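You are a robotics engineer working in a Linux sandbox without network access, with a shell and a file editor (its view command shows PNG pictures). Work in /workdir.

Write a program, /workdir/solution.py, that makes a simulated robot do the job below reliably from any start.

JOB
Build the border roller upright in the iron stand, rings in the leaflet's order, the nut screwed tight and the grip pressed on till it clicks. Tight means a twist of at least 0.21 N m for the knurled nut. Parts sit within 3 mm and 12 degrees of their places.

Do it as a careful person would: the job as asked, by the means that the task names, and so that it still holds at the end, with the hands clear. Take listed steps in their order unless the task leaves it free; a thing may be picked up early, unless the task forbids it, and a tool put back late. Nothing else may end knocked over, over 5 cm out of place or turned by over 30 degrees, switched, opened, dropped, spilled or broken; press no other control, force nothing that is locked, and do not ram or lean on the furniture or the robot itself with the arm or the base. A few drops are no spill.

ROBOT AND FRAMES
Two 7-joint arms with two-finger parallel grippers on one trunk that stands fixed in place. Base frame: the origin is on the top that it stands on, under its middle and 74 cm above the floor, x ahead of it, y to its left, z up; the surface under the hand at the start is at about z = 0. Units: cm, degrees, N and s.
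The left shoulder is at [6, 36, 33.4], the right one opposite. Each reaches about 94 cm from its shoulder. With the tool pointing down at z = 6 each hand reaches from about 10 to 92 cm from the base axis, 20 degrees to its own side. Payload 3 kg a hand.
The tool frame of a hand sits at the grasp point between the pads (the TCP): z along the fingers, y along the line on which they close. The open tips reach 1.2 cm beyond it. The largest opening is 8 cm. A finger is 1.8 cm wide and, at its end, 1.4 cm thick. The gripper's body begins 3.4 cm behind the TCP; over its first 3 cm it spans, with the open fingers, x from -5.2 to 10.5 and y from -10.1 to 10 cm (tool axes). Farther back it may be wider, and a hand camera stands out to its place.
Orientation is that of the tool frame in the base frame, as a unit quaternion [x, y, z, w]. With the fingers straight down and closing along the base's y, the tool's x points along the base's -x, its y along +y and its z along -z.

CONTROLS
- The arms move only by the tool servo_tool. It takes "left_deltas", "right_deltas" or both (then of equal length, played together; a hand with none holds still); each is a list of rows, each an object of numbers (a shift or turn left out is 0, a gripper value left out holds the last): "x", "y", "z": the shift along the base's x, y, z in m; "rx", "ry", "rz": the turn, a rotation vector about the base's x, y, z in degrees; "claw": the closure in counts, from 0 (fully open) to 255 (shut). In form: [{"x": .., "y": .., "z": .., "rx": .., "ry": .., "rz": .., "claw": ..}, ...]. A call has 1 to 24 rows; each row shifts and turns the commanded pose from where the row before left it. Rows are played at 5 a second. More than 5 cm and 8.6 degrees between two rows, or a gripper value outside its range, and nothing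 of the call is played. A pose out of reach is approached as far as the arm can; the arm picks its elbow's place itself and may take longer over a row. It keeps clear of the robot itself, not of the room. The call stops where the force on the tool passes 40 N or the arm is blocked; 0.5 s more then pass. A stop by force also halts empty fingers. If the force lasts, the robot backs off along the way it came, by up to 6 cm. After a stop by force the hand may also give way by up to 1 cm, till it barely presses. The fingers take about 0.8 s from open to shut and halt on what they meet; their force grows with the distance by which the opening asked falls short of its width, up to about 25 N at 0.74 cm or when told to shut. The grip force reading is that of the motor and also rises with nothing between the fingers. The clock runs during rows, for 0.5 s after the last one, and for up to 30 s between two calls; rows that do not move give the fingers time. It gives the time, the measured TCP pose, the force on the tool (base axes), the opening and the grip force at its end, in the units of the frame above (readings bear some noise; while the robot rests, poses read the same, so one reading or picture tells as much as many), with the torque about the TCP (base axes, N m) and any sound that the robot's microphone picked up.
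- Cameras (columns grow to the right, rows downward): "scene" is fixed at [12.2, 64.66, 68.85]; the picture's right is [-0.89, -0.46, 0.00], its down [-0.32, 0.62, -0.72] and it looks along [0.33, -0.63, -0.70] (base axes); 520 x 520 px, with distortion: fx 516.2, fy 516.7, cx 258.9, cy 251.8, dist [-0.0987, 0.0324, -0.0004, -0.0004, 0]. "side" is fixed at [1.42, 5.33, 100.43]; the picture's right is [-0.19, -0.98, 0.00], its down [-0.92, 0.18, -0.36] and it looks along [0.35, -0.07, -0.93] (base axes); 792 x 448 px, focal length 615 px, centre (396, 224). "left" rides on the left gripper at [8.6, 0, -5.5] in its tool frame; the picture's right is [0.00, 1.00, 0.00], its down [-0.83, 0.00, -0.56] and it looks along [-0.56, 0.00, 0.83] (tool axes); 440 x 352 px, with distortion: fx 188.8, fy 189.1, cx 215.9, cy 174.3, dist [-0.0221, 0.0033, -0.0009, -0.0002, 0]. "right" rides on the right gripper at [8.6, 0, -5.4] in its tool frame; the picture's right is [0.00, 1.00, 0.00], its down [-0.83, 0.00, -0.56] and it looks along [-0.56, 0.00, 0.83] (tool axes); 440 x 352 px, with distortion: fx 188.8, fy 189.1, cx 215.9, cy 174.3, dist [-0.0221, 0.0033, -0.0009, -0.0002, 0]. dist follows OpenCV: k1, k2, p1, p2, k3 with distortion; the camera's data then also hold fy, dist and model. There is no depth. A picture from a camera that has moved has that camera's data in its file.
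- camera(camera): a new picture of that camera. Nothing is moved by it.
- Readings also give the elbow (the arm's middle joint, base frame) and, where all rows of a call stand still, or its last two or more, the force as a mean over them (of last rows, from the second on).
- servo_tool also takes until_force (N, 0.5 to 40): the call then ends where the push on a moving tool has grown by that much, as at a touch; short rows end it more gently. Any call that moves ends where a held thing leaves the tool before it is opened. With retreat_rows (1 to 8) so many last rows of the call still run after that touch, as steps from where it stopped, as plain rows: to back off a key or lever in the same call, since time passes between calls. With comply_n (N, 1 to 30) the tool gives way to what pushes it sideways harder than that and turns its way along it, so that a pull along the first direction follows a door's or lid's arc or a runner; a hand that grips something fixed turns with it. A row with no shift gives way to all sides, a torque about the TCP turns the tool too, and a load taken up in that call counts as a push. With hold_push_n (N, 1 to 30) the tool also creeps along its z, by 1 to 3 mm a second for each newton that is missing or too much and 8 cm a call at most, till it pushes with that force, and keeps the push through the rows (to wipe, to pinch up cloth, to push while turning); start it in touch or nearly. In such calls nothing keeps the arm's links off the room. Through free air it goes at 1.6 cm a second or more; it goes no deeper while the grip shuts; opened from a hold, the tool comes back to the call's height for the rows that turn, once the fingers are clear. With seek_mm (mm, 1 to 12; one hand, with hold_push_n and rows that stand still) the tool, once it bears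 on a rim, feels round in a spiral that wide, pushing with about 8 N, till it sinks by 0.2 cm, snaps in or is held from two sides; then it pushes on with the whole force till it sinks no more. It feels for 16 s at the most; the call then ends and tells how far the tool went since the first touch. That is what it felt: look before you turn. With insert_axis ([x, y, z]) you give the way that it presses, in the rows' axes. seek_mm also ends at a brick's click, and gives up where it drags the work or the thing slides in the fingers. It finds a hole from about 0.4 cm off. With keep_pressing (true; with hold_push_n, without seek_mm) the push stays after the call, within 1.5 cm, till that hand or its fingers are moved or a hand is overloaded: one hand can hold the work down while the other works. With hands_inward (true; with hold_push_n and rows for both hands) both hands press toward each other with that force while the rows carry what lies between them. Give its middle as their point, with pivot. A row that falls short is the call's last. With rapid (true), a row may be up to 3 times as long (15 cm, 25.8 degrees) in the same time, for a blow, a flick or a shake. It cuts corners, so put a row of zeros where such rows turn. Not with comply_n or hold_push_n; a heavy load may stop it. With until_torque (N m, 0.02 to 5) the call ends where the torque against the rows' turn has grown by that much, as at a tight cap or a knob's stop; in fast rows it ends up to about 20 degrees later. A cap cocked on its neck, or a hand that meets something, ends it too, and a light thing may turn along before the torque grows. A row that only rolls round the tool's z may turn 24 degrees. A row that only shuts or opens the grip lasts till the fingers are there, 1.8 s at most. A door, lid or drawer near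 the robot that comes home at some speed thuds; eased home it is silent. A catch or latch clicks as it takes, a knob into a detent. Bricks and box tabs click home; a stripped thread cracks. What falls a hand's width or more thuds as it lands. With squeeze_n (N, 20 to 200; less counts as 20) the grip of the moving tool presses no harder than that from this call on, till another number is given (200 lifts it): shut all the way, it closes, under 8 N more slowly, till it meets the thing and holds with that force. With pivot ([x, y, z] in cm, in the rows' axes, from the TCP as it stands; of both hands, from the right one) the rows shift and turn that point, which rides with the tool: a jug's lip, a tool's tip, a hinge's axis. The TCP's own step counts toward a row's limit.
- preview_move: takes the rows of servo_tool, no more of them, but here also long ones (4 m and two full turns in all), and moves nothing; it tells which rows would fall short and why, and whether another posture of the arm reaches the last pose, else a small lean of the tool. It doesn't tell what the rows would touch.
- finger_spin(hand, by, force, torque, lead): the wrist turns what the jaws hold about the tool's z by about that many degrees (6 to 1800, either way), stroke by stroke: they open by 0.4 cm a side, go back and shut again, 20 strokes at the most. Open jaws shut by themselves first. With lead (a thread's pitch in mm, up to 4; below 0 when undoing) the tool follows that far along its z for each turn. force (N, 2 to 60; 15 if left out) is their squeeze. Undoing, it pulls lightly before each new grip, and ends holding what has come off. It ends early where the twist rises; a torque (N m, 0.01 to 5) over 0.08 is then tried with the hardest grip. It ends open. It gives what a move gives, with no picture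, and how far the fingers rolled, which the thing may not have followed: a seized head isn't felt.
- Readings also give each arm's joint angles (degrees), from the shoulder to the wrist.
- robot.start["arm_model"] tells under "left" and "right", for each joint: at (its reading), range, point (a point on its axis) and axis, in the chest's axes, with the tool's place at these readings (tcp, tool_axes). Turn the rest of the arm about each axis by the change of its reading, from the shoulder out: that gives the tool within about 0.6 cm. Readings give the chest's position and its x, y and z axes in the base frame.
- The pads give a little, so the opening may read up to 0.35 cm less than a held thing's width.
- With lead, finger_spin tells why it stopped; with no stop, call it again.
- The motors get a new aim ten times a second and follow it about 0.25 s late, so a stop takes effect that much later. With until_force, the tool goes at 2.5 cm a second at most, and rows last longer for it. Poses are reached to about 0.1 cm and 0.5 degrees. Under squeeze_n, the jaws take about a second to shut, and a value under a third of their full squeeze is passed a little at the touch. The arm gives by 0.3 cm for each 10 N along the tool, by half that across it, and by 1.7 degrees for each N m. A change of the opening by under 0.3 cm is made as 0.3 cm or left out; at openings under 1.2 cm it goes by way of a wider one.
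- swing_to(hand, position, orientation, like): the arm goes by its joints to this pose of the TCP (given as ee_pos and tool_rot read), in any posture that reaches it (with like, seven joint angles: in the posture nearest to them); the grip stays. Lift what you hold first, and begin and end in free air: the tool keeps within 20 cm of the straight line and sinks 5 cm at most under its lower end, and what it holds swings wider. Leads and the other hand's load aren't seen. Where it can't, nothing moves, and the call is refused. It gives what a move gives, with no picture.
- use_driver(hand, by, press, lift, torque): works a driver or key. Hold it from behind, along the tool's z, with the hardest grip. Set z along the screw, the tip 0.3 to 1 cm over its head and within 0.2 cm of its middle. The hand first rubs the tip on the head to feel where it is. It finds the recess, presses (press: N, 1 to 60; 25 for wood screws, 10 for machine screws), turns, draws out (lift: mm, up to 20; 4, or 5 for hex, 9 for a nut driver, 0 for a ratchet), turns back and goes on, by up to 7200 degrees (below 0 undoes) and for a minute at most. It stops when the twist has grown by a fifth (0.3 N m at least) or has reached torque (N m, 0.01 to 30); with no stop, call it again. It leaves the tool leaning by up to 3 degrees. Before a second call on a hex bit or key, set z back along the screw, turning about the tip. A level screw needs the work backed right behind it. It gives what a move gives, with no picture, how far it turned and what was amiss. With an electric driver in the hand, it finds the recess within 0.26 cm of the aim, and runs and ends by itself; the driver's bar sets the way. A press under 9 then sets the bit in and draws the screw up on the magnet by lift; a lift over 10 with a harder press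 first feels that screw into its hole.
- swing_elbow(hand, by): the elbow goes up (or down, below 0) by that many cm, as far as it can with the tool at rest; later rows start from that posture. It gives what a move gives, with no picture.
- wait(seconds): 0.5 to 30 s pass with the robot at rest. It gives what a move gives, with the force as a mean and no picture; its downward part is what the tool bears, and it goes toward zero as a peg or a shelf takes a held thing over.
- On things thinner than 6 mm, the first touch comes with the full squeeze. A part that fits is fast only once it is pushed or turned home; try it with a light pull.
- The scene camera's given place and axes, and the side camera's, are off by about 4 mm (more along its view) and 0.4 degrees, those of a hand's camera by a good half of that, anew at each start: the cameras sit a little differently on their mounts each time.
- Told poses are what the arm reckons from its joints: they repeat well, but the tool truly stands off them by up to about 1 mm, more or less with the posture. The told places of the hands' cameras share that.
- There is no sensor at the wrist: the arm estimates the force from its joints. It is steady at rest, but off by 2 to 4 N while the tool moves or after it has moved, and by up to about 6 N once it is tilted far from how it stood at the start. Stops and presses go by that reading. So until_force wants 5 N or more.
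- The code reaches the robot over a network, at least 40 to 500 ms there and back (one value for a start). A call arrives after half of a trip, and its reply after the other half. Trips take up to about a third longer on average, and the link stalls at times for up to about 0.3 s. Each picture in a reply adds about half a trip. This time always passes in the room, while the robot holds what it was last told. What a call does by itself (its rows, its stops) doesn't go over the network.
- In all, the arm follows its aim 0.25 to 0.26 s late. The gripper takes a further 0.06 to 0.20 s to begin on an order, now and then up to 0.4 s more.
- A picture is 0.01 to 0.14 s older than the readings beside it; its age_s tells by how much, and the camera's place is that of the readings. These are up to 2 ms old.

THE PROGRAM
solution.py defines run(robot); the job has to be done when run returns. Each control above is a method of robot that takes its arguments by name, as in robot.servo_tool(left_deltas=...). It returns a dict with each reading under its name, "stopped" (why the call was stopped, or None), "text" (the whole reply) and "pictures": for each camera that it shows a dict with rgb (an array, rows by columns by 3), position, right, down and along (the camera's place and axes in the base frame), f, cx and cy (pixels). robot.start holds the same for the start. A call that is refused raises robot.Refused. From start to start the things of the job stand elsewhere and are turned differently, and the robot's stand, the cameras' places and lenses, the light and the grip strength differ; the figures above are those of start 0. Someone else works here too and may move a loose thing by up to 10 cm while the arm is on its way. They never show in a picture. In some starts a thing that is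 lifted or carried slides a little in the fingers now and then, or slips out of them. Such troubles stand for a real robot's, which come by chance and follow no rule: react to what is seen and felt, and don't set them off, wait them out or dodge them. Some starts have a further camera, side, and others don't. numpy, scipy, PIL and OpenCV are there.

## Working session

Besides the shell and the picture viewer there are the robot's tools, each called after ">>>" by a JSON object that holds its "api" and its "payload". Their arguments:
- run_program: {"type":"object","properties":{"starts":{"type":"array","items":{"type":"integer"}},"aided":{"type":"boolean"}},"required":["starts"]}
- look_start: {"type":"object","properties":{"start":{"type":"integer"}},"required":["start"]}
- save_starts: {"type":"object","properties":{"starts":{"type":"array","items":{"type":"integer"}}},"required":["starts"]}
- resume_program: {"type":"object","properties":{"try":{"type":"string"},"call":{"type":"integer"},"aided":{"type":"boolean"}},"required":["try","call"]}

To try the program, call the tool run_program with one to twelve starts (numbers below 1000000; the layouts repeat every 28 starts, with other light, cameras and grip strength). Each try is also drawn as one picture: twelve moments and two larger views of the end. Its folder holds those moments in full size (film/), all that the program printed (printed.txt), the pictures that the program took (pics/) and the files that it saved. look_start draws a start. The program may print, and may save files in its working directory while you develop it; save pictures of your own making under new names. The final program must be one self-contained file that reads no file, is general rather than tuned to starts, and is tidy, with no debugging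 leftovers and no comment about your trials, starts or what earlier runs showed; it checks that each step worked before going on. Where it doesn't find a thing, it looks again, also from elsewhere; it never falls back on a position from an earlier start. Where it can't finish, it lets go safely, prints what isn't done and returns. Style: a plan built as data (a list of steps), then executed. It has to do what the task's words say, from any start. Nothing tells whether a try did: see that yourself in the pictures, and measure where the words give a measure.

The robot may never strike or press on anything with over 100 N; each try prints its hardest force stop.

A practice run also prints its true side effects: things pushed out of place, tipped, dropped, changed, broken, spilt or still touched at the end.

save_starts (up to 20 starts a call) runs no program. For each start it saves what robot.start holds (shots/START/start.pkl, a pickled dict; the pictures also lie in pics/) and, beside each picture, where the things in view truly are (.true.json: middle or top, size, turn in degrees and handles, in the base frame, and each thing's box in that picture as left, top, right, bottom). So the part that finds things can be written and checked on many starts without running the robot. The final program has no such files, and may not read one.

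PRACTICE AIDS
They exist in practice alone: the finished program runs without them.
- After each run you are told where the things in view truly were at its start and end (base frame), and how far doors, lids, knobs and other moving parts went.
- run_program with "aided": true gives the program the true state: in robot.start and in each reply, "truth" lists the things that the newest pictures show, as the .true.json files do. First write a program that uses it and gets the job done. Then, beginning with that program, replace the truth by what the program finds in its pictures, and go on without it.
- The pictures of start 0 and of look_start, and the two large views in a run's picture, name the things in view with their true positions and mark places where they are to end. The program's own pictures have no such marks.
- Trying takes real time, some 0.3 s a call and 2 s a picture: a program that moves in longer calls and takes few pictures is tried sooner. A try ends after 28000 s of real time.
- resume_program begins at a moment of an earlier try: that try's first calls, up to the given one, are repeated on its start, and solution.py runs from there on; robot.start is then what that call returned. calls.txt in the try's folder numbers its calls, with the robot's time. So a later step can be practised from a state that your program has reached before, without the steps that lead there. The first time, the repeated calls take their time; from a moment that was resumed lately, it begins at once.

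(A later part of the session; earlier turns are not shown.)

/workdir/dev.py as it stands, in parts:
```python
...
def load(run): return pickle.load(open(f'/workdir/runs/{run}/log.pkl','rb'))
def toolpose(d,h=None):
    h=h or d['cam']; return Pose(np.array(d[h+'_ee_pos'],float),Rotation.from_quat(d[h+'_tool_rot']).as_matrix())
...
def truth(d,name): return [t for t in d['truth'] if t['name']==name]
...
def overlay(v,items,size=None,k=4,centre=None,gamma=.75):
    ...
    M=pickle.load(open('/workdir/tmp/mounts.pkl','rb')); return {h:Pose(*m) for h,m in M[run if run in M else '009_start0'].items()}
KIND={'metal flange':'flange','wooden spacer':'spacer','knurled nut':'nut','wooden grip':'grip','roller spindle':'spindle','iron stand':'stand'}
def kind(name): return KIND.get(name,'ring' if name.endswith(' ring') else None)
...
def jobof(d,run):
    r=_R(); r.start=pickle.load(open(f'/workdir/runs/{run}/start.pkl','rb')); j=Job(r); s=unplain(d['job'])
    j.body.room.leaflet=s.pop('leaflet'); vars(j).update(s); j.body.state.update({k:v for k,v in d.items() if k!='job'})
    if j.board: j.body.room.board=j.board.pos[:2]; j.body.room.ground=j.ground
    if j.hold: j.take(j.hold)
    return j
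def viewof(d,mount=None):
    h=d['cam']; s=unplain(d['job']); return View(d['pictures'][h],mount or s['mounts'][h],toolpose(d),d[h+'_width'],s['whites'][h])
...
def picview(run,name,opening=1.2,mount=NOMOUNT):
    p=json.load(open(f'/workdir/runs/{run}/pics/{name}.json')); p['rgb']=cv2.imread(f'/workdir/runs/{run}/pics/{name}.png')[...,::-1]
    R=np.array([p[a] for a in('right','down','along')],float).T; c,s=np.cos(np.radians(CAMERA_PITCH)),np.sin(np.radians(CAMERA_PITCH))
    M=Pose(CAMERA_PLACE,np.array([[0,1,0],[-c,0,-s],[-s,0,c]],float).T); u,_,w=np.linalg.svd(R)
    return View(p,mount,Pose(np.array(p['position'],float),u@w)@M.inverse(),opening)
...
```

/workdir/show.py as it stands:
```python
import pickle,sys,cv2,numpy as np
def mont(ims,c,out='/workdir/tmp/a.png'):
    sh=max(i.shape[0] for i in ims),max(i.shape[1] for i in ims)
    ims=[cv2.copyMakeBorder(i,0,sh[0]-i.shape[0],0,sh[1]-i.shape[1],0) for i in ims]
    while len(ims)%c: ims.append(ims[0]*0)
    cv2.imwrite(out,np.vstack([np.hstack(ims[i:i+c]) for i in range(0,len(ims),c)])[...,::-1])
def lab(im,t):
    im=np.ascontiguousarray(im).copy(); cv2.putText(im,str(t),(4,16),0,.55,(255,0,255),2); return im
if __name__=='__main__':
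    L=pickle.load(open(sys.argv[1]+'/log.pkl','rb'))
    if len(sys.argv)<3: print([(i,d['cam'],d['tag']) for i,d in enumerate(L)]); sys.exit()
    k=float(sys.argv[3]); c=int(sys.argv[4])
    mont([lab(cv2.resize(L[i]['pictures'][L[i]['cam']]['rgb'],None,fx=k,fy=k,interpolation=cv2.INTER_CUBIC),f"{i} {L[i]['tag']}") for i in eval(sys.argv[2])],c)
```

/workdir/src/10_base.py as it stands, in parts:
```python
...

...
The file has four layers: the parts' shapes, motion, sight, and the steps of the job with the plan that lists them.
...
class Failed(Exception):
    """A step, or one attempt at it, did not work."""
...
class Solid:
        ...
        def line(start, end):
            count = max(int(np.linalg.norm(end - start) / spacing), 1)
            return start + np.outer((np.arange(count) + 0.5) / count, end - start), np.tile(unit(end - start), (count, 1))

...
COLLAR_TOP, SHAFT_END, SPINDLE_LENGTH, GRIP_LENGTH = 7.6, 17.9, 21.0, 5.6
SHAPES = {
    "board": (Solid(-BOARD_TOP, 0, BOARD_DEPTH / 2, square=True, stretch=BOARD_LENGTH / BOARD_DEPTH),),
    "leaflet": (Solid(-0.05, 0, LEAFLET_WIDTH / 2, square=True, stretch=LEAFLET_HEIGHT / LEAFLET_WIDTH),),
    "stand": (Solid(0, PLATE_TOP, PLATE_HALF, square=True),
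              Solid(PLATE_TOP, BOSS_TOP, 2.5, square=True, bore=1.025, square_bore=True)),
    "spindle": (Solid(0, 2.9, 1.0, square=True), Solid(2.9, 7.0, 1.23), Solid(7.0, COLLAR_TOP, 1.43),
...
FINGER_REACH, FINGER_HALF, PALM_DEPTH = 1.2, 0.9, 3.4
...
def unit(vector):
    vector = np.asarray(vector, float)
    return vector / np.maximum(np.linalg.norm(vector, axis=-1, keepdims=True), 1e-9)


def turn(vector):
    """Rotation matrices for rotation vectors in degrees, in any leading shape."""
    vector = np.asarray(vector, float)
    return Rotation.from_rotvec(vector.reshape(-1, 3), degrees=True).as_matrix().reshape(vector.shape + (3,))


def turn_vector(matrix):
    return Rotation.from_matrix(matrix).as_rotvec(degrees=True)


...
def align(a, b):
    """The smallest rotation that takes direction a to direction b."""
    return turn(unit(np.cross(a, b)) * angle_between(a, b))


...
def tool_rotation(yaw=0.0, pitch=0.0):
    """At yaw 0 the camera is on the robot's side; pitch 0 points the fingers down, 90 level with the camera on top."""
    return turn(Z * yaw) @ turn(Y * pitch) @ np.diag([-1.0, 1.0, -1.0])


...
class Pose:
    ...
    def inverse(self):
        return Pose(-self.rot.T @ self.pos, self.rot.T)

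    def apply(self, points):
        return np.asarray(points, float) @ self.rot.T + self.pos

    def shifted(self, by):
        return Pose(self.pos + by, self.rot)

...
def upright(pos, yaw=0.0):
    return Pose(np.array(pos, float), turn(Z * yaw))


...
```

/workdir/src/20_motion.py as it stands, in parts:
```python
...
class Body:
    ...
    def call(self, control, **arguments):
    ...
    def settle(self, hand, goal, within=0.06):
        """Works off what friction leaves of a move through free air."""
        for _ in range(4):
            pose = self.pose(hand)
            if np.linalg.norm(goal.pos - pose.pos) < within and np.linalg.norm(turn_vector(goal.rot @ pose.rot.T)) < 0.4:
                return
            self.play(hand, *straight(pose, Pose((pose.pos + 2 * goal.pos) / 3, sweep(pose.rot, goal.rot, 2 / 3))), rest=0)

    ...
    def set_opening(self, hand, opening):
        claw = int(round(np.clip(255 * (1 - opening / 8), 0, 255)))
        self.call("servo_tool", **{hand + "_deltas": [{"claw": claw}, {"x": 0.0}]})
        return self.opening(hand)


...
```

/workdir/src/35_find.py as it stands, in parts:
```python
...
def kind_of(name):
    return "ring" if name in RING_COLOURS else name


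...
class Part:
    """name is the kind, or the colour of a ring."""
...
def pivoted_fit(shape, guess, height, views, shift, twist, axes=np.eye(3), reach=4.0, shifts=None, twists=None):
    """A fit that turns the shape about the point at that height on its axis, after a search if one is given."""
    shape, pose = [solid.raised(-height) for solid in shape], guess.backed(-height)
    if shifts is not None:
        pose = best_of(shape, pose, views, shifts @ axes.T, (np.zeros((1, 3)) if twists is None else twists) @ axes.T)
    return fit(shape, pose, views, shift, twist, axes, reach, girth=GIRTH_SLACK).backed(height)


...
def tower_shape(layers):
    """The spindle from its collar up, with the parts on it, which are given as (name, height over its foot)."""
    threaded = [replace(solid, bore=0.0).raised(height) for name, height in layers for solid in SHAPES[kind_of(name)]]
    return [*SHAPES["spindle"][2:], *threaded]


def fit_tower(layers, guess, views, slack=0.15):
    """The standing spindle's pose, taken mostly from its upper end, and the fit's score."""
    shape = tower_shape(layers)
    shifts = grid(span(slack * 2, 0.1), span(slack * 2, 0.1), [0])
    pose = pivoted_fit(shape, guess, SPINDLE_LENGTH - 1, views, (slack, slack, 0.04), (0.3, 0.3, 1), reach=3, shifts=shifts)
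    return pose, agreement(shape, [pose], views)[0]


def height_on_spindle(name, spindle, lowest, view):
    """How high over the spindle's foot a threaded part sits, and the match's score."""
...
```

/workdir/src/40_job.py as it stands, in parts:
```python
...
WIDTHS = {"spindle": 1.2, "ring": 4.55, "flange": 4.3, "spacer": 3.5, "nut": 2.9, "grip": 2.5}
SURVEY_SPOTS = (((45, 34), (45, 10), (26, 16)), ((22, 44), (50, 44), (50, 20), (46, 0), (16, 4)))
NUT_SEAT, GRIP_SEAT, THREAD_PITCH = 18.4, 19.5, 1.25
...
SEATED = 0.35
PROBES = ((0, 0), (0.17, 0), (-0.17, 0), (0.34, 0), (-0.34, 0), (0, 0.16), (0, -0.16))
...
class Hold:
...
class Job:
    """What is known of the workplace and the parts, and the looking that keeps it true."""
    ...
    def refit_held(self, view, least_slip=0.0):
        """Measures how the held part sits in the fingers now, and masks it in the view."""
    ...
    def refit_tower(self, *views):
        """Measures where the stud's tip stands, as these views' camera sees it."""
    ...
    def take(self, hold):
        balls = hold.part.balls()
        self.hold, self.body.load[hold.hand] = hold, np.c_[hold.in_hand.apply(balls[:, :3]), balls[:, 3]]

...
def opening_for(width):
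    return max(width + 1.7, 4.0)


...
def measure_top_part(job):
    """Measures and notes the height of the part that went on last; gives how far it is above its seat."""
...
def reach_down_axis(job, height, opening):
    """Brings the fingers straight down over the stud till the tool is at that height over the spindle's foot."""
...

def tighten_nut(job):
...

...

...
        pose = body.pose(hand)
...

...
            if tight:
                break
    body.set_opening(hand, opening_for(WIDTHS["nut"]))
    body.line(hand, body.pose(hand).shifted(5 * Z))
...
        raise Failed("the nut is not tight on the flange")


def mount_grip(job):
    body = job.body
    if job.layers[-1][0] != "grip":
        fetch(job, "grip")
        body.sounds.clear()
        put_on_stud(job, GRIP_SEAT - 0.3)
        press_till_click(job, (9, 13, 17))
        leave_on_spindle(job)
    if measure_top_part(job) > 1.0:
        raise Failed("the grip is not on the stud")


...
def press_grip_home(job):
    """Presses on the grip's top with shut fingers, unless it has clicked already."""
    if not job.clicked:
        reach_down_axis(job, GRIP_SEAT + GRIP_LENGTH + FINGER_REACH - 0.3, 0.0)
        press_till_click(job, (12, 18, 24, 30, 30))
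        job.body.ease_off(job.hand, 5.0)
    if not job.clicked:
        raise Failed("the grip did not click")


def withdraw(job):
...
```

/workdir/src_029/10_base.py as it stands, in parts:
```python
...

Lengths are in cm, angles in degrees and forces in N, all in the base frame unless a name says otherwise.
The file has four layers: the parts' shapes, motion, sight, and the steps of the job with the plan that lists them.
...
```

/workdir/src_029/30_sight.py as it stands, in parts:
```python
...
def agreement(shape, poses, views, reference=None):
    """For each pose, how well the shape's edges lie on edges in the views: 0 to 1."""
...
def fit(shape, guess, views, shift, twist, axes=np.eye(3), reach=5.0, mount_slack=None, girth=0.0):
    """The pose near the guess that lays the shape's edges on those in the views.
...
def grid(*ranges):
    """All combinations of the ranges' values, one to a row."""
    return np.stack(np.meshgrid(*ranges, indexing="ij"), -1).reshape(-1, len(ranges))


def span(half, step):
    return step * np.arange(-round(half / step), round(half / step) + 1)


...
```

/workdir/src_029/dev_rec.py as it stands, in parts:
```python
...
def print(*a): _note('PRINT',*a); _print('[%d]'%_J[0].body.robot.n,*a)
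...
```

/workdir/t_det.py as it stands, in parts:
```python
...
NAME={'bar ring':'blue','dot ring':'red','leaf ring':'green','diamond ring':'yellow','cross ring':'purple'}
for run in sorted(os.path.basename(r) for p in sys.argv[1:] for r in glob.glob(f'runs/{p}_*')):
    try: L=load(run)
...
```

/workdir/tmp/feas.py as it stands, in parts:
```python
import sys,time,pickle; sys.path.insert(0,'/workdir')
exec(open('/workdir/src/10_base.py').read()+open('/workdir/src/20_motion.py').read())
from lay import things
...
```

```bash
cd /workdir && python3 - <<'EOF'
p='src/40_job.py'
s=open(p).read()
a=s.index('def tighten_nut(job):'); b=s.index('def mount_grip(job):')
s=s[:a]+'''def tighten_nut(job):
    """Spins the nut down, drives it on with the hardest grip, and tests that it bears more than the twist asked for.

    The fingers ride up as they slip, so before each spin they are set as deep as the flange allows."""
    body, hand, tight = job.body, job.hand, False
    height = NUT_SEAT + FINGER_REACH + 0.25

    def twist_reaches(torque, by, force=60):
        pose = body.pose(hand)
        body.settle(hand, Pose(job.tower.apply(height * Z), align(pose.axis, -Z) @ pose.rot), 0.1)
        return "twist" in str(body.call("finger_spin", hand=hand, by=by, force=force, torque=torque, lead=THREAD_PITCH)["stopped"])

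    reach_down_axis(job, height, opening_for(WIDTHS["nut"]))
    if abs(body.set_opening(hand, 0.0) - WIDTHS["nut"]) < 0.4 and any(twist_reaches(NUT_TWIST, 460, 25) for _ in range(8)):
        for margin in (0.05, 0.05, 0.04, 0.02):
            twist_reaches(MOST_TWIST, 400)
            tight = twist_reaches(NUT_TWIST + margin, 240)
            if tight:
                break
    body.set_opening(hand, opening_for(WIDTHS["nut"]))
    body.line(hand, body.pose(hand).shifted(5 * Z))
    if measure_top_part(job) > SEATED or not tight:
        raise Failed("the nut is not tight on the flange")


'''+s[b:]
s=s.replace('''NUT_SEAT, GRIP_SEAT, THREAD_PITCH = 18.4, 19.5, 1.25
''','''NUT_SEAT, GRIP_SEAT, THREAD_PITCH = 18.4, 19.5, 1.25
NUT_TWIST, MOST_TWIST = 0.21, 0.5
''')
open(p,'w').write(s)
p='src/10_base.py'
s=open(p).read()
s=s.replace("Lengths are in cm, angles in degrees and forces in N, all in","Lengths are in cm, angles in degrees, forces in N and twists in N m, all in")
open(p,'w').write(s)
EOF
head -6 src/10_base.py; grep -h "left the tool" runs/02[5-9]*/printed.txt runs/030*/printed.txt | sed 's/fell short.*row \([0-9]*\).*/row \1/' | sed 's/^\[[0-9]*\] //' | sort | uniq -c; ls runs/030_start246/pics | grep png | tail -75 | tr '\n' ' '
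```

```text
"""Builds the border roller in its iron stand.

Lengths are in cm, angles in degrees, forces in N and twists in N m, all in the base frame unless a name says otherwise.
The file has four layers: the parts' shapes, motion, sight, and the steps of the job with the plan that lists them.
"""
from collections import Counter
      1 Trying to make room round the stand: the right hand row 4
      1 Trying to make room round the stand: the right hand row 8
      1 Trying to set the grip on the stud: the right hand row 18
      1 Trying to set the grip on the stud: the right hand row 20
      1 Trying to set the grip on the stud: the right hand row 24
      1 Trying to set the grip on the stud: the right hand row 4
      2 Trying to set the grip on the stud: the right hand row 5
      1 Trying to set the grip on the stud: the right hand row 8
      1 Trying to thread ring 1: the right hand row 5
      1 Trying to thread ring 3: the left hand row 5
      1 Trying to thread ring 4: the right hand row 5
      1 Trying to thread spacer 1: the right hand row 4
      1 Trying to thread the lower flange: the left hand row 4
      1 Trying to thread the lower flange: the left hand row 6
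      1 Trying to thread the lower flange: the right hand row 7
      1 Trying to thread the upper flange: the left hand row 6
      1 Trying to thread the upper flange: the right hand row 3
      1 Trying to thread the upper flange: the right hand row 4
      1 Trying to thread the upper flange: the right hand row 7
375_right.png 377_right.png 388_right.png 393_right.png 395_right.png 401_right.png 403_right.png 414_right.png 417_right.png 419_right.png 424_right.png 426_right.png 437_right.png 442_left.png 444_left.png 449_left.png 451_left.png 462_left.png 465_left.png 491_left.png 495_right.png 497_right.png 503_right.png 510_right.png 512_right.png 522_right.png 524_right.png 526_right.png 531_left.png 534_left.png 536_left.png 540_right.png 542_right.png 549_right.png 551_right.png 553_right.png 558_left.png 560_left.png 562_left.png 567_right.png 569_right.png 576_right.png 578_right.png 580_right.png 582_right.png 589_right.png 596_right.png 601_right.png 608_right.png 615_right.png 620_right.png 630_right.png 632_right.png 634_right.png 636_right.png 642_right.png 646_right.png 653_right.png 660_right.png 667_right.png 672_right.png 679_right.png 686_right.png 688_right.png 690_right.png 694_left.png 696_left.png 698_left.png 703_right.png 705_right.png 715_right.png 717_right.png 719_right.png 721_right.png 734_right.png 
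```

```bash
cd /workdir && python3 - <<'EOF'
import cv2,numpy as np
ims=[]
for n in (567,569,576,578,580,582,589,596,620,630,634,636,679,703,705,719,721,734):
    im=cv2.imread(f'runs/030_start246/pics/{n}_right.png')[110:330,110:330]
    im=cv2.resize(im,None,fx=1.2,fy=1.2,interpolation=cv2.INTER_CUBIC); cv2.putText(im,str(n),(4,18),0,.6,(0,255,255),2); ims.append(im)
cv2.imwrite('tmp/a.png',np.vstack([np.hstack(ims[i:i+6]) for i in (0,6,12)]))
EOF
```

```text
(no output)
```

View /workdir/tmp/a.png

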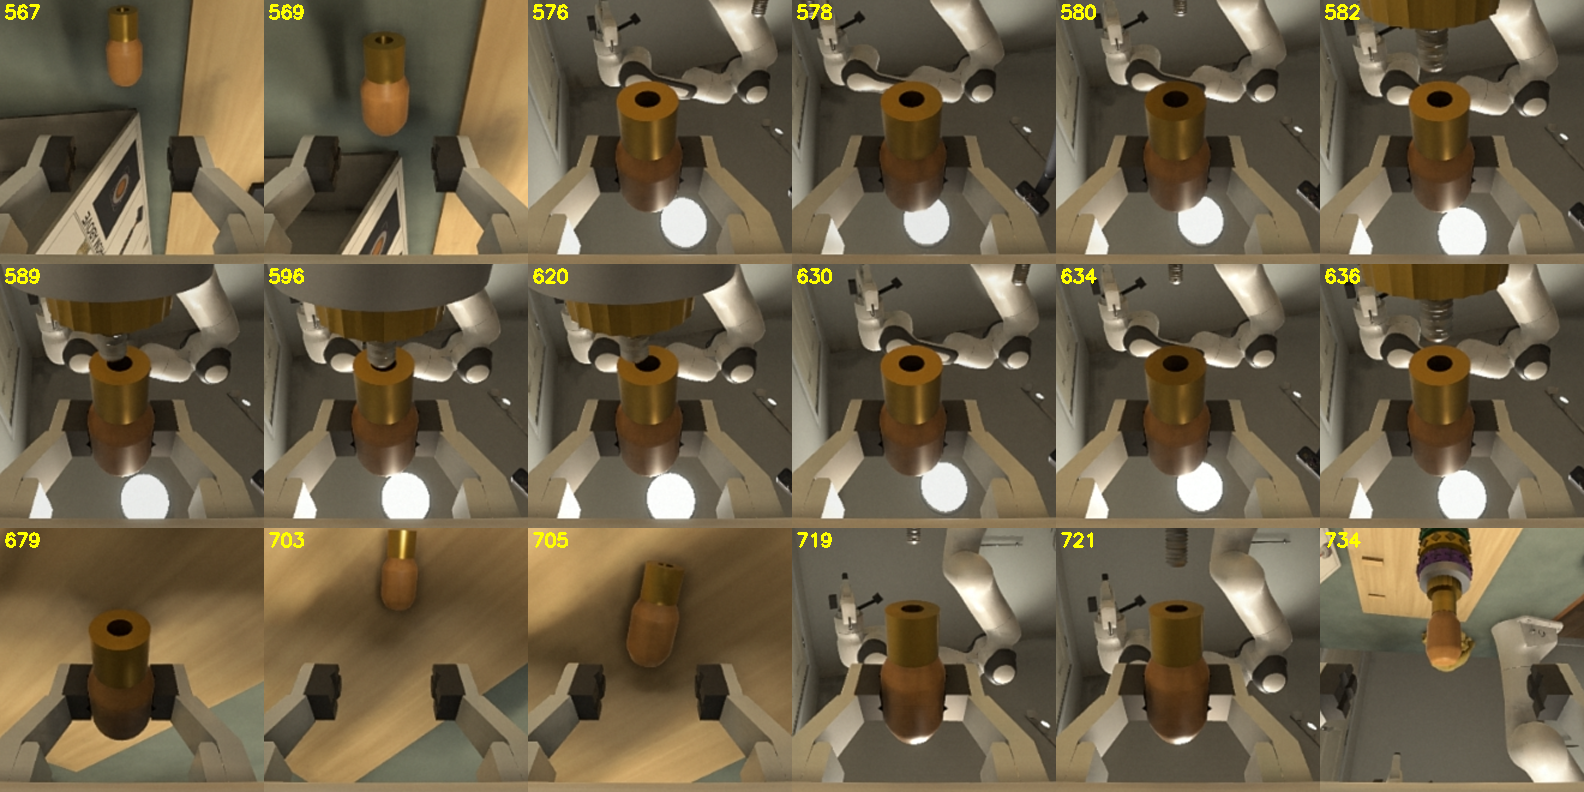

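```bash
cd /workdir && cat > t_stud.py <<'EOF'
from dev import *
import os
# the tower as fitted from the three far views, against the same from each close view
def layers():
    out=[];z=7.6
    for n in ['flange','blue','spacer','red','spacer','green','spacer','yellow','spacer','purple','flange','nut']:
        out.append((n,z)); z+=SHAPES[kind_of(n)][-1].high
    return out
r=_R=type('R',(),{})(); r.start=pickle.load(open('runs/029_start156/start.pkl','rb'))
j=Job(r); j.layers=layers(); j.still_held=lambda:True
run='030_start246'
for far,close,pitch in (((576,578,580),(582,589,596,601,608,615,620),0),((630,632,634),(636,642,646,653,660,667,672),0),((715,717,719),(721,),15)):
    j.tower=upright([36.9,-11.3,1.6],-92)
    tool=Pose(np.array([3.7,0,.15+.15*(pitch>0)]),tool_rotation(0,pitch)); part=Part('grip','grip',Pose(np.zeros(3),turn(90*Y)))
    j.take(Hold('right',part,tool.inverse()@part.pose,2.5))
    V=[picview(run,f'{n}_right',2.5) for n in far]
    for v in V: j.refit_held(v)
    j.refit_tower(*V); t0=j.tower; across=unit(V[0].tool.rot[:,1]*[1,1,0]); B=np.array([np.cross(across,Z),across,Z])
    print('far',t0.pos,'singles',[B@(fit_tower(j.layers,t0,[v])[0].apply(21*Z)-t0.apply(21*Z)) for v in V])
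    for n in close:
        v=picview(run,f'{n}_right',2.5); j.refit_held(v); g=v.tool@j.hold.in_hand
        p,s=fit_tower(j.layers,t0,[v])
        print('  ',n,'tower close-far',B@(p.apply(21*Z)-t0.apply(21*Z)),'%.2f'%s,'bore-far',B@(g.pos-t0.apply(21*Z)),'tilt %.1f'%g.tilt,j.hold.in_hand.pos)
EOF
python3 t_stud.py
```

```text
Traceback (most recent call last):
  File "/workdir/t_stud.py", line 18, in <module>
    j.refit_tower(*V); t0=j.tower; across=unit(V[0].tool.rot[:,1]*[1,1,0]); B=np.array([np.cross(across,Z),across,Z])
    ~~~~~~~~~~~~~^^^^
  File "/workdir/src/40_job.py", line 187, in refit_tower
    raise Failed("the spindle is not seen where it stood")
dev.Failed: the spindle is not seen where it stood
```

```bash
cd /workdir && python3 - <<'EOF'
exec(open('t_stud.py').read().split("run='030_start246'")[0])
run='030_start246'; ims=[]
j.tower=upright([36.9,-11.3,1.6],-92)
tool=Pose(np.array([3.7,0,.15]),tool_rotation(0,0)); part=Part('grip','grip',Pose(np.zeros(3),turn(90*Y)))
j.take(Hold('right',part,tool.inverse()@part.pose,2.5))
for n in (576,578,580,582,589,620):
    v=picview(run,f'{n}_right',2.5); j.refit_held(v); p,s=fit_tower(j.layers,j.tower,[v],.8)
    print(n,v.tool.pos,p.apply(21*Z),'%.2f'%s,j.hold.in_hand.pos,j.hold.in_hand.axis,(v.tool@j.hold.in_hand).pos)
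    v=picview(run,f'{n}_right',2.5)
    ims.append(overlay(v,[(tower_shape(j.layers),p),(SHAPES['grip'],v.tool@j.hold.in_hand)],k=2)[:520,180:700])
cv2.imwrite('tmp/a.png',np.vstack([np.hstack(ims[:3]),np.hstack(ims[3:])])[...,::-1])
EOF
```

```text
576 [ 45.02 -16.22  26.55] [34.99 -9.29 22.52] 0.29 [ 3.86 -0.25  0.25] [-1.    0.03  0.  ] [ 45.18 -15.94  22.69]
578 [ 33.47 -19.84  26.56] [ 37.3  -10.1   22.46] 0.48 [ 3.84 -0.25  0.27] [-1.    0.02  0.  ] [ 33.62 -19.51  22.72]
580 [ 39.19 -18.02  26.61] [ 36.61 -10.06  22.46] 0.46 [ 3.83 -0.25  0.28] [-1.    0.01  0.  ] [ 39.33 -17.68  22.78]
582 [ 36.53 -10.9   27.77] [ 37.   -12.15  22.58] 0.17 [ 3.84 -0.24  0.26] [-1.    0.01  0.01] [ 36.72 -10.57  23.93]
589 [ 36.55 -10.93  26.86] [36.51 -9.54 22.62] 0.23 [ 3.86 -0.24  0.25] [-1.   -0.    0.01] [ 36.72 -10.66  23.  ]
620 [ 36.35 -10.95  26.89] [ 37.02 -10.54  22.58] 0.28 [ 3.85 -0.24  0.24] [-1.   -0.    0.01] [ 36.53 -10.65  23.04]
```

View /workdir/tmp/a.png

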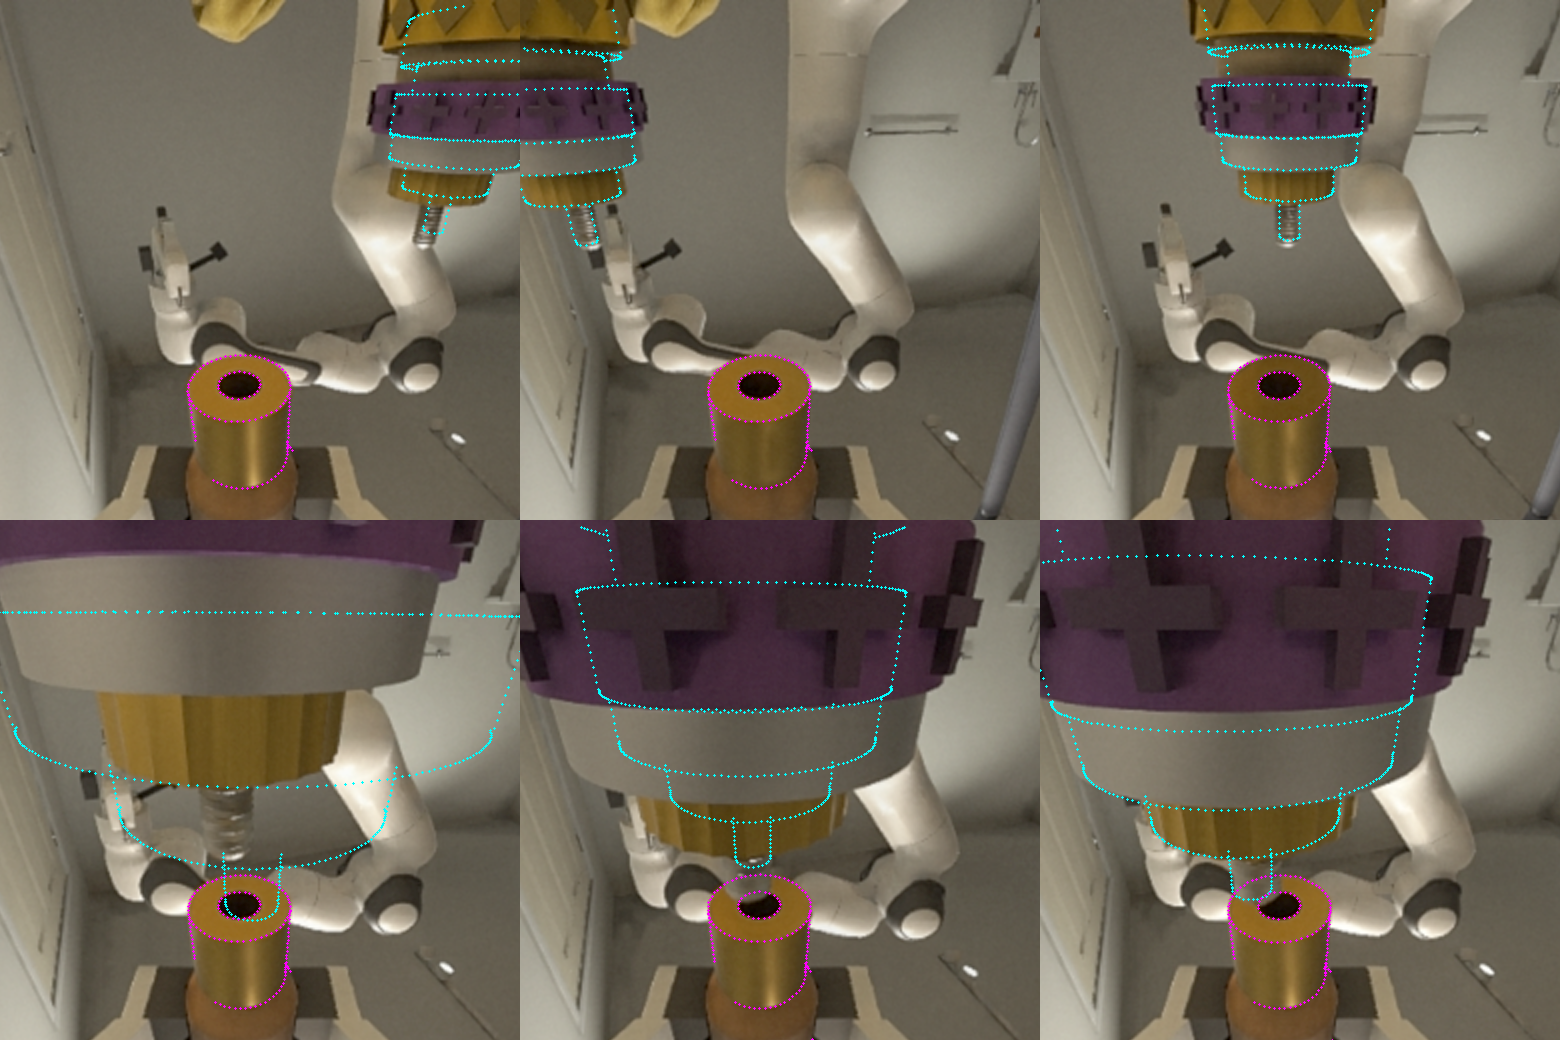

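```bash
cd /workdir && ls runs/030_start246/pics | grep png | head -26 | tr '\n' ' '; cat > t_stud.py <<'EOF'
from dev import *
import os
def layers():
    out=[];z=7.6
    for n in ['flange','blue','spacer','red','spacer','green','spacer','yellow','spacer','purple','flange','nut']:
        out.append((n,z)); z+=SHAPES[kind_of(n)][-1].high
    return out
r=type('R',(),{})(); r.start=pickle.load(open('runs/029_start156/start.pkl','rb'))
j=Job(r); j.layers=layers(); j.still_held=lambda:True
run='030_start246'
names=[n[:-4] for n in sorted(os.listdir(f'runs/{run}/pics')) if n.endswith('right.png')][4:9]
V=[picview(run,n,8.) for n in names]
p=fit(SHAPES['stand'],upright([36.9,-11.3,.6],-91),V,(.5,.5,.05),(.05,.05,3),reach=7,mount_slack=(.25,.3)); M=V[0].told.inverse()@V[0].camera
print(names,p.pos,M.pos,turn_vector(M.rot),[round(agreement(SHAPES['stand'],[p],[v])[0],2) for v in V])
ims=[]
for far,close,pitch in (((576,578,580),(582,589,596,601,608,615,620),0),((630,632,634),(636,642,646),0),((715,717,719),(721,),15)):
    j.tower=upright([36.9,-11.3,1.6],-92)
    tool=Pose(np.array([3.7,0,.15+.15*(pitch>0)]),tool_rotation(0,pitch)); part=Part('grip','grip',Pose(np.zeros(3),turn(90*Y)))
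    j.take(Hold('right',part,tool.inverse()@part.pose,2.5))
    V=[picview(run,f'{n}_right',2.5,M) for n in far]
    for v in V: j.refit_held(v)
    print('scores',[(s,'%.2f'%fit_tower(j.layers,j.tower,V,s)[1],fit_tower(j.layers,j.tower,V,s)[0].apply(21*Z)) for s in (.15,.8)])
    t0=j.tower; across=unit(V[0].tool.rot[:,1]*[1,1,0]); B=np.array([np.cross(across,Z),across,Z])
    for n in far+close:
        v=picview(run,f'{n}_right',2.5,M); j.refit_held(v); g=v.tool@j.hold.in_hand
        p,s=fit_tower(j.layers,t0,[v])
        print('  ',n,'tower-true',B@(p.apply(21*Z)-t0.apply(21*Z)),'%.2f'%s,'bore-true',B@(g.pos-t0.apply(21*Z)),'tilt %.1f'%g.tilt,j.hold.in_hand.pos)
        if n in (576,578,580,582,589,719): ims.append(overlay(picview(run,f'{n}_right',2.5,M),[(tower_shape(j.layers),t0),(SHAPES['grip'],g)],k=2)[:520,180:700])
cv2.imwrite('tmp/a.png',np.vstack([np.hstack(ims[:3]),np.hstack(ims[3:])])[...,::-1])
EOF
python3 t_stud.py
```

```text
000_left.png 000_right.png 000_scene.png 000_side.png 010_left.png 012_left.png 015_left.png 020_right.png 022_right.png 025_right.png 028_right.png 030_right.png 033_right.png 035_right.png 038_right.png 042_left.png 044_left.png 047_left.png 049_left.png 052_left.png 054_left.png 061_right.png 063_right.png 072_right.png 075_right.png 077_right.png ['028_right', '030_right', '033_right', '035_right', '038_right'] [ 36.9  -11.26   0.54] [ 0.24  0.21 -0.15] [-0.11 -0.    0.09] [np.float64(0.75), np.float64(0.73), np.float64(0.71), np.float64(0.71), np.float64(0.77)]
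scores [(0.15, '0.71', array([ 36.81, -11.35,  22.42])), (0.8, '0.42', array([ 36.69, -10.35,  22.53]))]
   576 tower-true [ 0.34  0.25 -0.12] 0.61 bore-true [-7.23 -6.16  0.21] tilt 0.6 [ 3.74 -0.01  0.02]
   578 tower-true [ 0.37 -0.17 -0.11] 0.55 bore-true [-7.    5.93  0.22] tilt 0.3 [ 3.73 -0.01  0.02]
   580 tower-true [ 0.35  0.03 -0.1 ] 0.55 bore-true [-7.06 -0.06  0.28] tilt 0.3 [ 3.73 -0.    0.03]
   582 tower-true [ 0.39  0.13 -0.03] 0.18 bore-true [0.5  0.19 1.43] tilt 0.3 [ 3.74 -0.    0.02]
   589 tower-true [ 0.28  0.09 -0.05] 0.32 bore-true [0.42 0.21 0.5 ] tilt 0.8 [ 3.76 -0.    0.  ]
   596 tower-true [ 0.23  0.15 -0.03] 0.31 bore-true [0.64 0.08 0.53] tilt 0.6 [ 3.75 -0.    0.01]
   601 tower-true [ 0.27 -0.09 -0.04] 0.29 bore-true [0.28 0.19 0.57] tilt 0.9 [ 3.75 -0.    0.01]
   608 tower-true [ 0.26  0.13 -0.02] 0.26 bore-true [0.82 0.22 0.52] tilt 0.6 [ 3.75 -0.    0.01]
   615 tower-true [ 0.36  0.15 -0.01] 0.32 bore-true [0.15 0.21 0.52] tilt 0.5 [ 3.75 -0.    0.01]
   620 tower-true [ 0.29  0.09 -0.02] 0.31 bore-true [0.49 0.38 0.54] tilt 0.6 [ 3.75 -0.    0.  ]
scores [(0.15, '0.73', array([ 36.85, -11.35,  22.41])), (0.8, '0.45', array([ 36.59, -10.61,  22.51]))]
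   630 tower-true [ 0.41  0.26 -0.1 ] 0.57 bore-true [-6.67 -5.77  0.19] tilt 0.7 [ 3.74 -0.01  0.01]
   632 tower-true [ 0.3  -0.11 -0.14] 0.57 bore-true [-6.64  6.19  0.27] tilt 0.6 [ 3.73 -0.01  0.01]
   634 tower-true [ 0.43  0.01 -0.1 ] 0.51 bore-true [-6.61  0.16  0.24] tilt 0.5 [ 3.73 -0.    0.02]
   636 tower-true [ 0.35  0.14 -0.02] 0.19 bore-true [0.75 0.09 1.47] tilt 0.4 [ 3.73 -0.    0.01]
   642 tower-true [ 0.26  0.14 -0.01] 0.27 bore-true [0.76 0.07 0.53] tilt 0.3 [ 3.75  0.   -0.01]
   646 tower-true [ 0.25  0.15 -0.03] 0.25 bore-true [0.89 0.15 0.54] tilt 0.2 [3.73 0.   0.  ]
scores [(0.15, '0.71', array([ 36.88, -11.44,  22.46])), (0.8, '0.71', array([ 36.88, -11.44,  22.46]))]
   715 tower-true [-0.27 -0.02 -0.1 ] 0.72 bore-true [-4.94 -5.92  1.79] tilt 1.2 [ 3.65 -0.    1.18]
   717 tower-true [-0.24  0.14 -0.12] 0.68 bore-true [-4.94  6.15  1.88] tilt 0.6 [ 3.65 -0.    1.18]
   719 tower-true [-0.27  0.07 -0.1 ] 0.73 bore-true [-4.89  0.05  1.94] tilt 1.0 [ 3.65 -0.    1.19]
   721 tower-true [-0.21  0.05 -0.01] 0.28 bore-true [-0.16  0.03  1.44] tilt 0.1 [3.65 0.   1.19]
```

View /workdir/tmp/a.png

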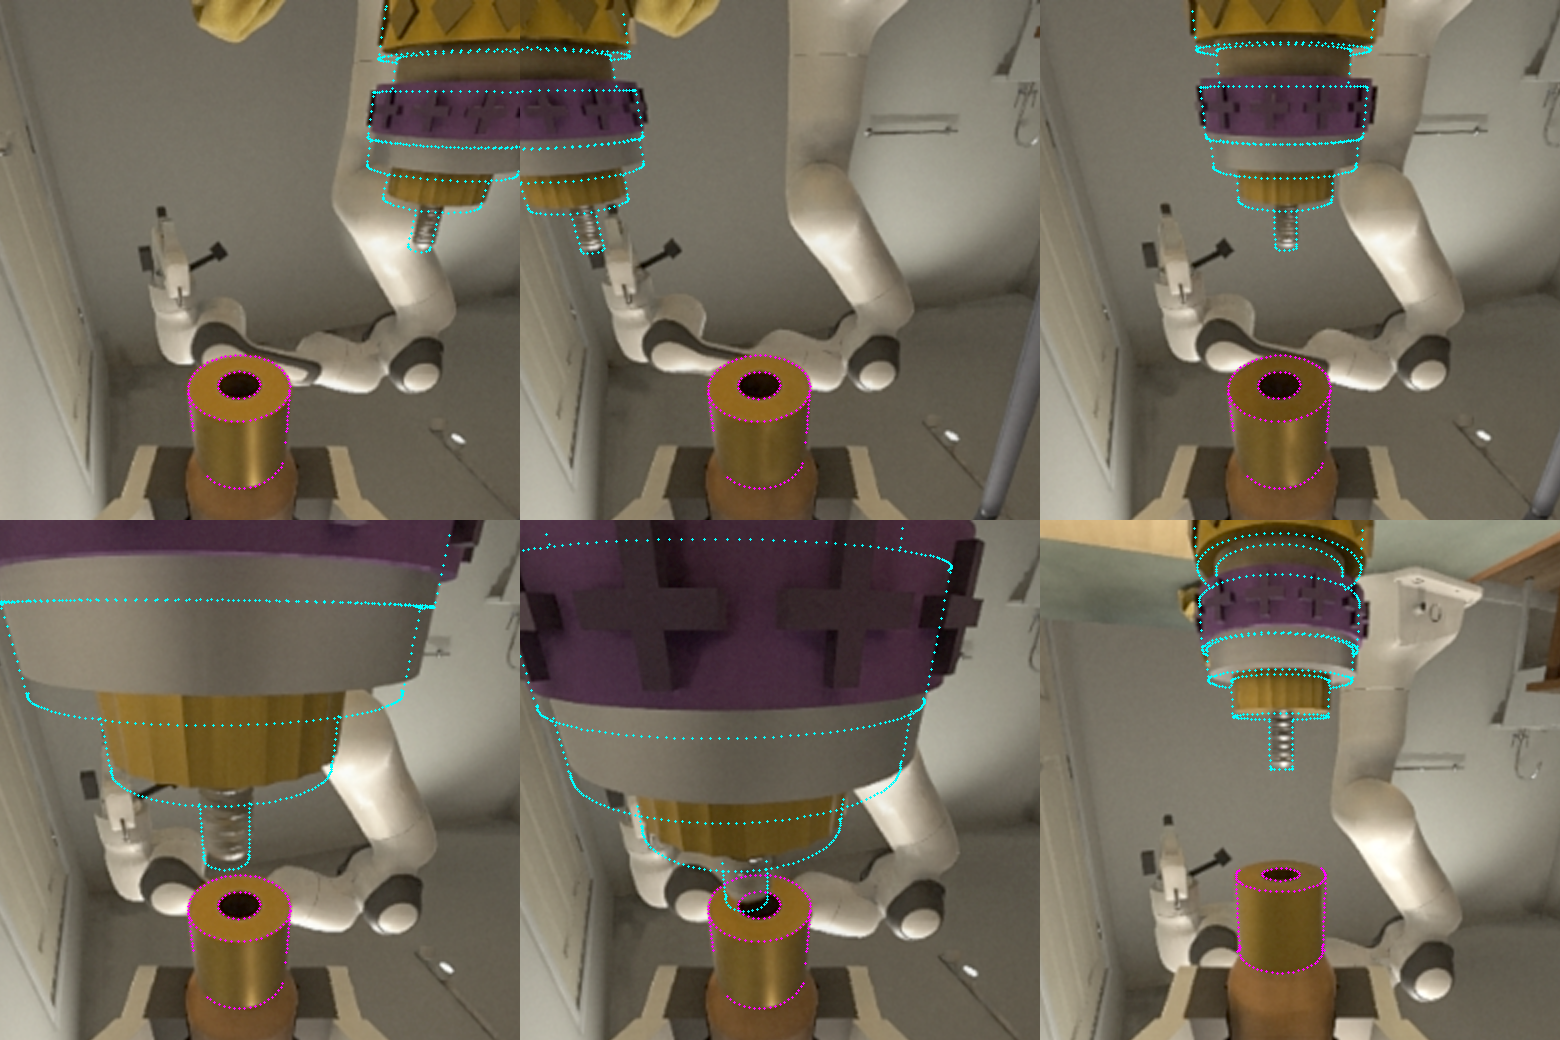

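```bash
cd /workdir && cat > t_stud2.py <<'EOF'
from dev import *
import os
def fit_new(layers,guess,views,slack=.15):
    shape=tower_shape(layers); rise=.3*(len(views)>1)
    shifts=grid(span(slack*2+rise,.1),span(slack*2+rise,.1),span(rise,.1))
    pose=pivoted_fit(shape,guess,SPINDLE_LENGTH-1,views,(slack,slack,.04+rise/2),(.3,.3,1),reach=3,shifts=shifts)
    return pose,agreement(shape,[pose],views)[0]
A=[]
for run in sorted(os.path.basename(r) for p in('026','027','029') for r in glob.glob(f'runs/{p}_*')):
    try: L=load(run)
    except Exception: continue
    ds=[d for d in L if d['tag']=='mount_grip/put_on_stud']
    if len(ds)<4: continue
    j=jobof(ds[0],run); j.still_held=lambda:True
    far=[d for d in ds[:3] if np.linalg.norm((toolpose(d).pos-j.tower.pos)[:2])>4]
    V=[viewof(d) for d in far]
    for v in V: j.refit_held(v)
    t=[x for d in ds for x in truth(d,'roller spindle')]
    if not t: continue
    true=np.array([*t[0]['centre'][:2],22.6]); across=unit(V[0].tool.rot[:,1]*[1,1,0]); B=np.array([np.cross(across,Z),across,Z])
    row=[];txt=''
    for f in (fit_tower,fit_new):
        E=[];t0=time.time()
        for off in (0,.35,-.35):
            p,s=f(j.layers,j.tower.shifted(off*B[0]),V); E.append([*(B@(p.apply(21*Z)-true)),s])
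        E=np.array(E); row.append(E); txt+=' | depth %s lat %.2f z %.2f sc %s %.1fs'%(E[:,0],E[0,1],E[0,2],E[:,3],(time.time()-t0)/3)
    A.append(row); print(run[4:],len(V),'probes',len(ds)-len(V),txt,flush=True)
A=np.array(A); print(np.sqrt((A[...,:2]**2).mean(axis=(0,2))),np.abs(A[...,:2]).max(axis=(0,2)))
exec(open('t_stud.py').read().split("ims=[]")[0])
for far in ((576,578,580),(630,632,634)):
    tool=Pose(np.array([3.7,0,.15]),tool_rotation(0,0)); part=Part('grip','grip',Pose(np.zeros(3),turn(90*Y)))
    j.take(Hold('right',part,tool.inverse()@part.pose,2.5))
    V=[picview(run,f'{n}_right',2.5,M) for n in far]
    for v in V: j.refit_held(v)
    for off in (0,.3,.5,.7,-.4):
        g=upright([36.9,-11.3+off,1.6],-92)
        print(off,[(p.apply(21*Z),'%.2f'%s) for p,s in (f(j.layers,g,V) for f in (fit_tower,fit_new))])
EOF
timeout 570 python3 t_stud2.py
```

```text
start111 3 probes 1  | depth [-0.11 -0.09 -0.13] lat 0.02 z -0.13 sc [0.67 0.67 0.67] 0.6s | depth [-0.09 -0.08 -0.08] lat 0.02 z -0.15 sc [0.67 0.67 0.67] 0.8s
start87 3 probes 2  | depth [-0.25 -0.23 -0.25] lat -0.06 z -0.11 sc [0.66 0.66 0.66] 0.6s | depth [-0.22 -0.22 -0.22] lat -0.05 z -0.12 sc [0.66 0.66 0.66] 0.8s
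start117 2 probes 2  | depth [-0.14 -0.11 -0.17] lat -0.06 z -0.14 sc [0.71 0.71 0.7 ] 0.4s | depth [-0.08 -0.06 -0.07] lat -0.05 z -0.16 sc [0.71 0.71 0.71] 0.6s
start123 3 probes 1  | depth [-0.19 -0.17 -0.2 ] lat -0.07 z -0.13 sc [0.68 0.68 0.68] 0.6s | depth [-0.17 -0.17 -0.17] lat -0.07 z -0.14 sc [0.68 0.68 0.68] 0.8s
start141 2 probes 2  | depth [-0.28 -0.24 -0.31] lat 0.05 z -0.15 sc [0.71 0.71 0.71] 0.4s | depth [-0.2 -0.2 -0.2] lat 0.06 z -0.17 sc [0.71 0.71 0.71] 0.6s
start142 3 probes 1  | depth [-0.13 -0.11 -0.14] lat 0.11 z -0.12 sc [0.7  0.69 0.7 ] 0.6s | depth [-0.12 -0.12 -0.12] lat 0.11 z -0.12 sc [0.7 0.7 0.7] 0.8s
start146 3 probes 1  | depth [-0.13 -0.11 -0.12] lat 0.09 z -0.05 sc [0.72 0.72 0.72] 0.5s | depth [-0.1 -0.1 -0.1] lat 0.09 z -0.06 sc [0.72 0.72 0.72] 0.8s
start148 3 probes 2  | depth [-0.1  -0.08 -0.1 ] lat 0.00 z -0.11 sc [0.64 0.64 0.64] 0.6s | depth [-0.07 -0.07 -0.07] lat 0.00 z -0.12 sc [0.64 0.64 0.64] 0.9s
start155 3 probes 1  | depth [-0.  0.  0.] lat -0.12 z -0.07 sc [0.75 0.75 0.75] 0.7s | depth [ 0. -0. -0.] lat -0.12 z -0.07 sc [0.75 0.75 0.75] 1.0s
start156 3 probes 1  | depth [-0.19 -0.18 -0.19] lat -0.04 z -0.06 sc [0.69 0.69 0.69] 0.6s | depth [-0.17 -0.17 -0.17] lat -0.04 z -0.07 sc [0.69 0.69 0.69] 0.8s
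start158 2 probes 2  | depth [-0.25 -0.21 -0.26] lat -0.04 z -0.12 sc [0.72 0.72 0.72] 0.4s | depth [-0.2  -0.21 -0.2 ] lat -0.03 z -0.13 sc [0.72 0.73 0.72] 0.6s
start159 2 probes 2  | depth [-0.15 -0.13 -0.15] lat 0.12 z -0.07 sc [0.71 0.71 0.71] 0.3s | depth [-0.11 -0.12 -0.12] lat 0.12 z -0.09 sc [0.71 0.71 0.71] 0.5s
start163 3 probes 1  | depth [-0.18 -0.16 -0.18] lat -0.01 z -0.07 sc [0.68 0.67 0.68] 0.6s | depth [-0.16 -0.16 -0.16] lat -0.01 z -0.08 sc [0.67 0.67 0.67] 0.8s
start166 3 probes 1  | depth [-0.07  0.75 -0.09] lat 0.07 z -0.15 sc [0.74 0.45 0.74] 0.6s | depth [-0.08 -0.08 -0.08] lat 0.07 z -0.15 sc [0.75 0.75 0.75] 0.9s
[[0.2  0.08]
 [0.14 0.07]] [[0.75 0.26]
 [0.22 0.12]]
['028_right', '030_right', '033_right', '035_right', '038_right'] [ 36.9  -11.26   0.54] [ 0.24  0.21 -0.15] [-0.11 -0.    0.09] [np.float64(0.75), np.float64(0.73), np.float64(0.71), np.float64(0.71), np.float64(0.77)]
0 [(array([ 36.81, -11.35,  22.42]), '0.71'), (array([ 36.88, -11.42,  22.41]), '0.74')]
0.3 [(array([ 36.6 , -10.66,  22.52]), '0.46'), (array([ 36.88, -11.42,  22.41]), '0.74')]
0.5 [(array([ 36.57, -10.61,  22.53]), '0.45'), (array([ 36.88, -11.42,  22.41]), '0.74')]
0.7 [(array([ 36.57, -10.61,  22.53]), '0.45'), (array([ 36.87, -11.41,  22.41]), '0.74')]
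-0.4 [(array([ 36.89, -11.44,  22.61]), '0.27'), (array([ 36.88, -11.42,  22.41]), '0.74')]
0 [(array([ 36.85, -11.35,  22.41]), '0.73'), (array([ 36.85, -11.38,  22.4 ]), '0.74')]
0.3 [(array([ 36.59, -10.63,  22.51]), '0.45'), (array([ 36.85, -11.38,  22.4 ]), '0.74')]
0.5 [(array([ 36.58, -10.6 ,  22.51]), '0.45'), (array([ 36.85, -11.38,  22.4 ]), '0.74')]
0.7 [(array([ 36.58, -10.59,  22.51]), '0.45'), (array([ 36.84, -11.37,  22.4 ]), '0.74')]
-0.4 [(array([ 36.87, -11.4 ,  22.59]), '0.27'), (array([ 36.85, -11.38,  22.4 ]), '0.74')]
```

```bash
cd /workdir && python3 - <<'EOF'
def sub(p,pairs):
    s=open(p).read()
    for a,b in pairs:
        assert a in s,(p,a)
        s=s.replace(a,b)
    open(p,'w').write(s)
sub('src/35_find.py',[('''    """The standing spindle's pose, taken mostly from its upper end, and the fit's score."""
    shape = tower_shape(layers)
    shifts = grid(span(slack * 2, 0.1), span(slack * 2, 0.1), [0])
    pose = pivoted_fit(shape, guess, SPINDLE_LENGTH - 1, views, (slack, slack, 0.04), (0.3, 0.3, 1), reach=3, shifts=shifts)
''','''    """The standing spindle's pose, taken mostly from its upper end, and the fit's score.

    One view can't tell height from distance; with several, the height is fitted too."""
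    shape, rise = tower_shape(layers), 0.3 * (len(views) > 1)
    sideways = span(max(2 * slack, 2 * rise), 0.1)
    pose = pivoted_fit(shape, guess, SPINDLE_LENGTH - 1, views, (slack, slack, 0.04 + rise / 2), (0.3, 0.3, 1), reach=3,
                       shifts=grid(sideways, sideways, span(rise, 0.1)))
''')])
sub('src/40_job.py',[('''    body, hand, tight = job.body, job.hand, False
''','''    body, hand, borne = job.body, job.hand, None
'''),('''        for margin in (0.05, 0.05, 0.04, 0.02):
            twist_reaches(MOST_TWIST, 400)
            tight = twist_reaches(NUT_TWIST + margin, 240)
            if tight:
                break
''','''        for torque in NUT_TWIST + np.array([0.05, 0.05, 0.04, 0.02]):
            twist_reaches(MOST_TWIST, 400)
            if twist_reaches(float(torque), 240):
                borne = torque
                break
'''),('''    if measure_top_part(job) > SEATED or not tight:
        raise Failed("the nut is not tight on the flange")
''','''    if measure_top_part(job) > SEATED or not borne:
        raise Failed("the nut is not tight on the flange")
    print(f"The nut bears a twist of {borne:.2f} N m.")
'''),('''        raise Failed("the grip did not click")
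''','''        raise Failed("the grip did not click")
    print("The grip has clicked.")
''')])
s=open('src/40_job.py').read()
s=s.replace('''        for torque in NUT_TWIST + np.array([0.05, 0.05, 0.04, 0.02]):
            twist_reaches(MOST_TWIST, 400)
            if twist_reaches(float(torque), 240):
                borne = torque
                break
''','''        for margin in (0.05, 0.05, 0.04, 0.02):
            twist_reaches(MOST_TWIST, 400)
            if twist_reaches(NUT_TWIST + margin, 240):
                borne = NUT_TWIST + margin
                break
''')
open('src/40_job.py','w').write(s)
EOF
./build.sh; python3 -c "import solution"
```

```text
1938 solution.py
```

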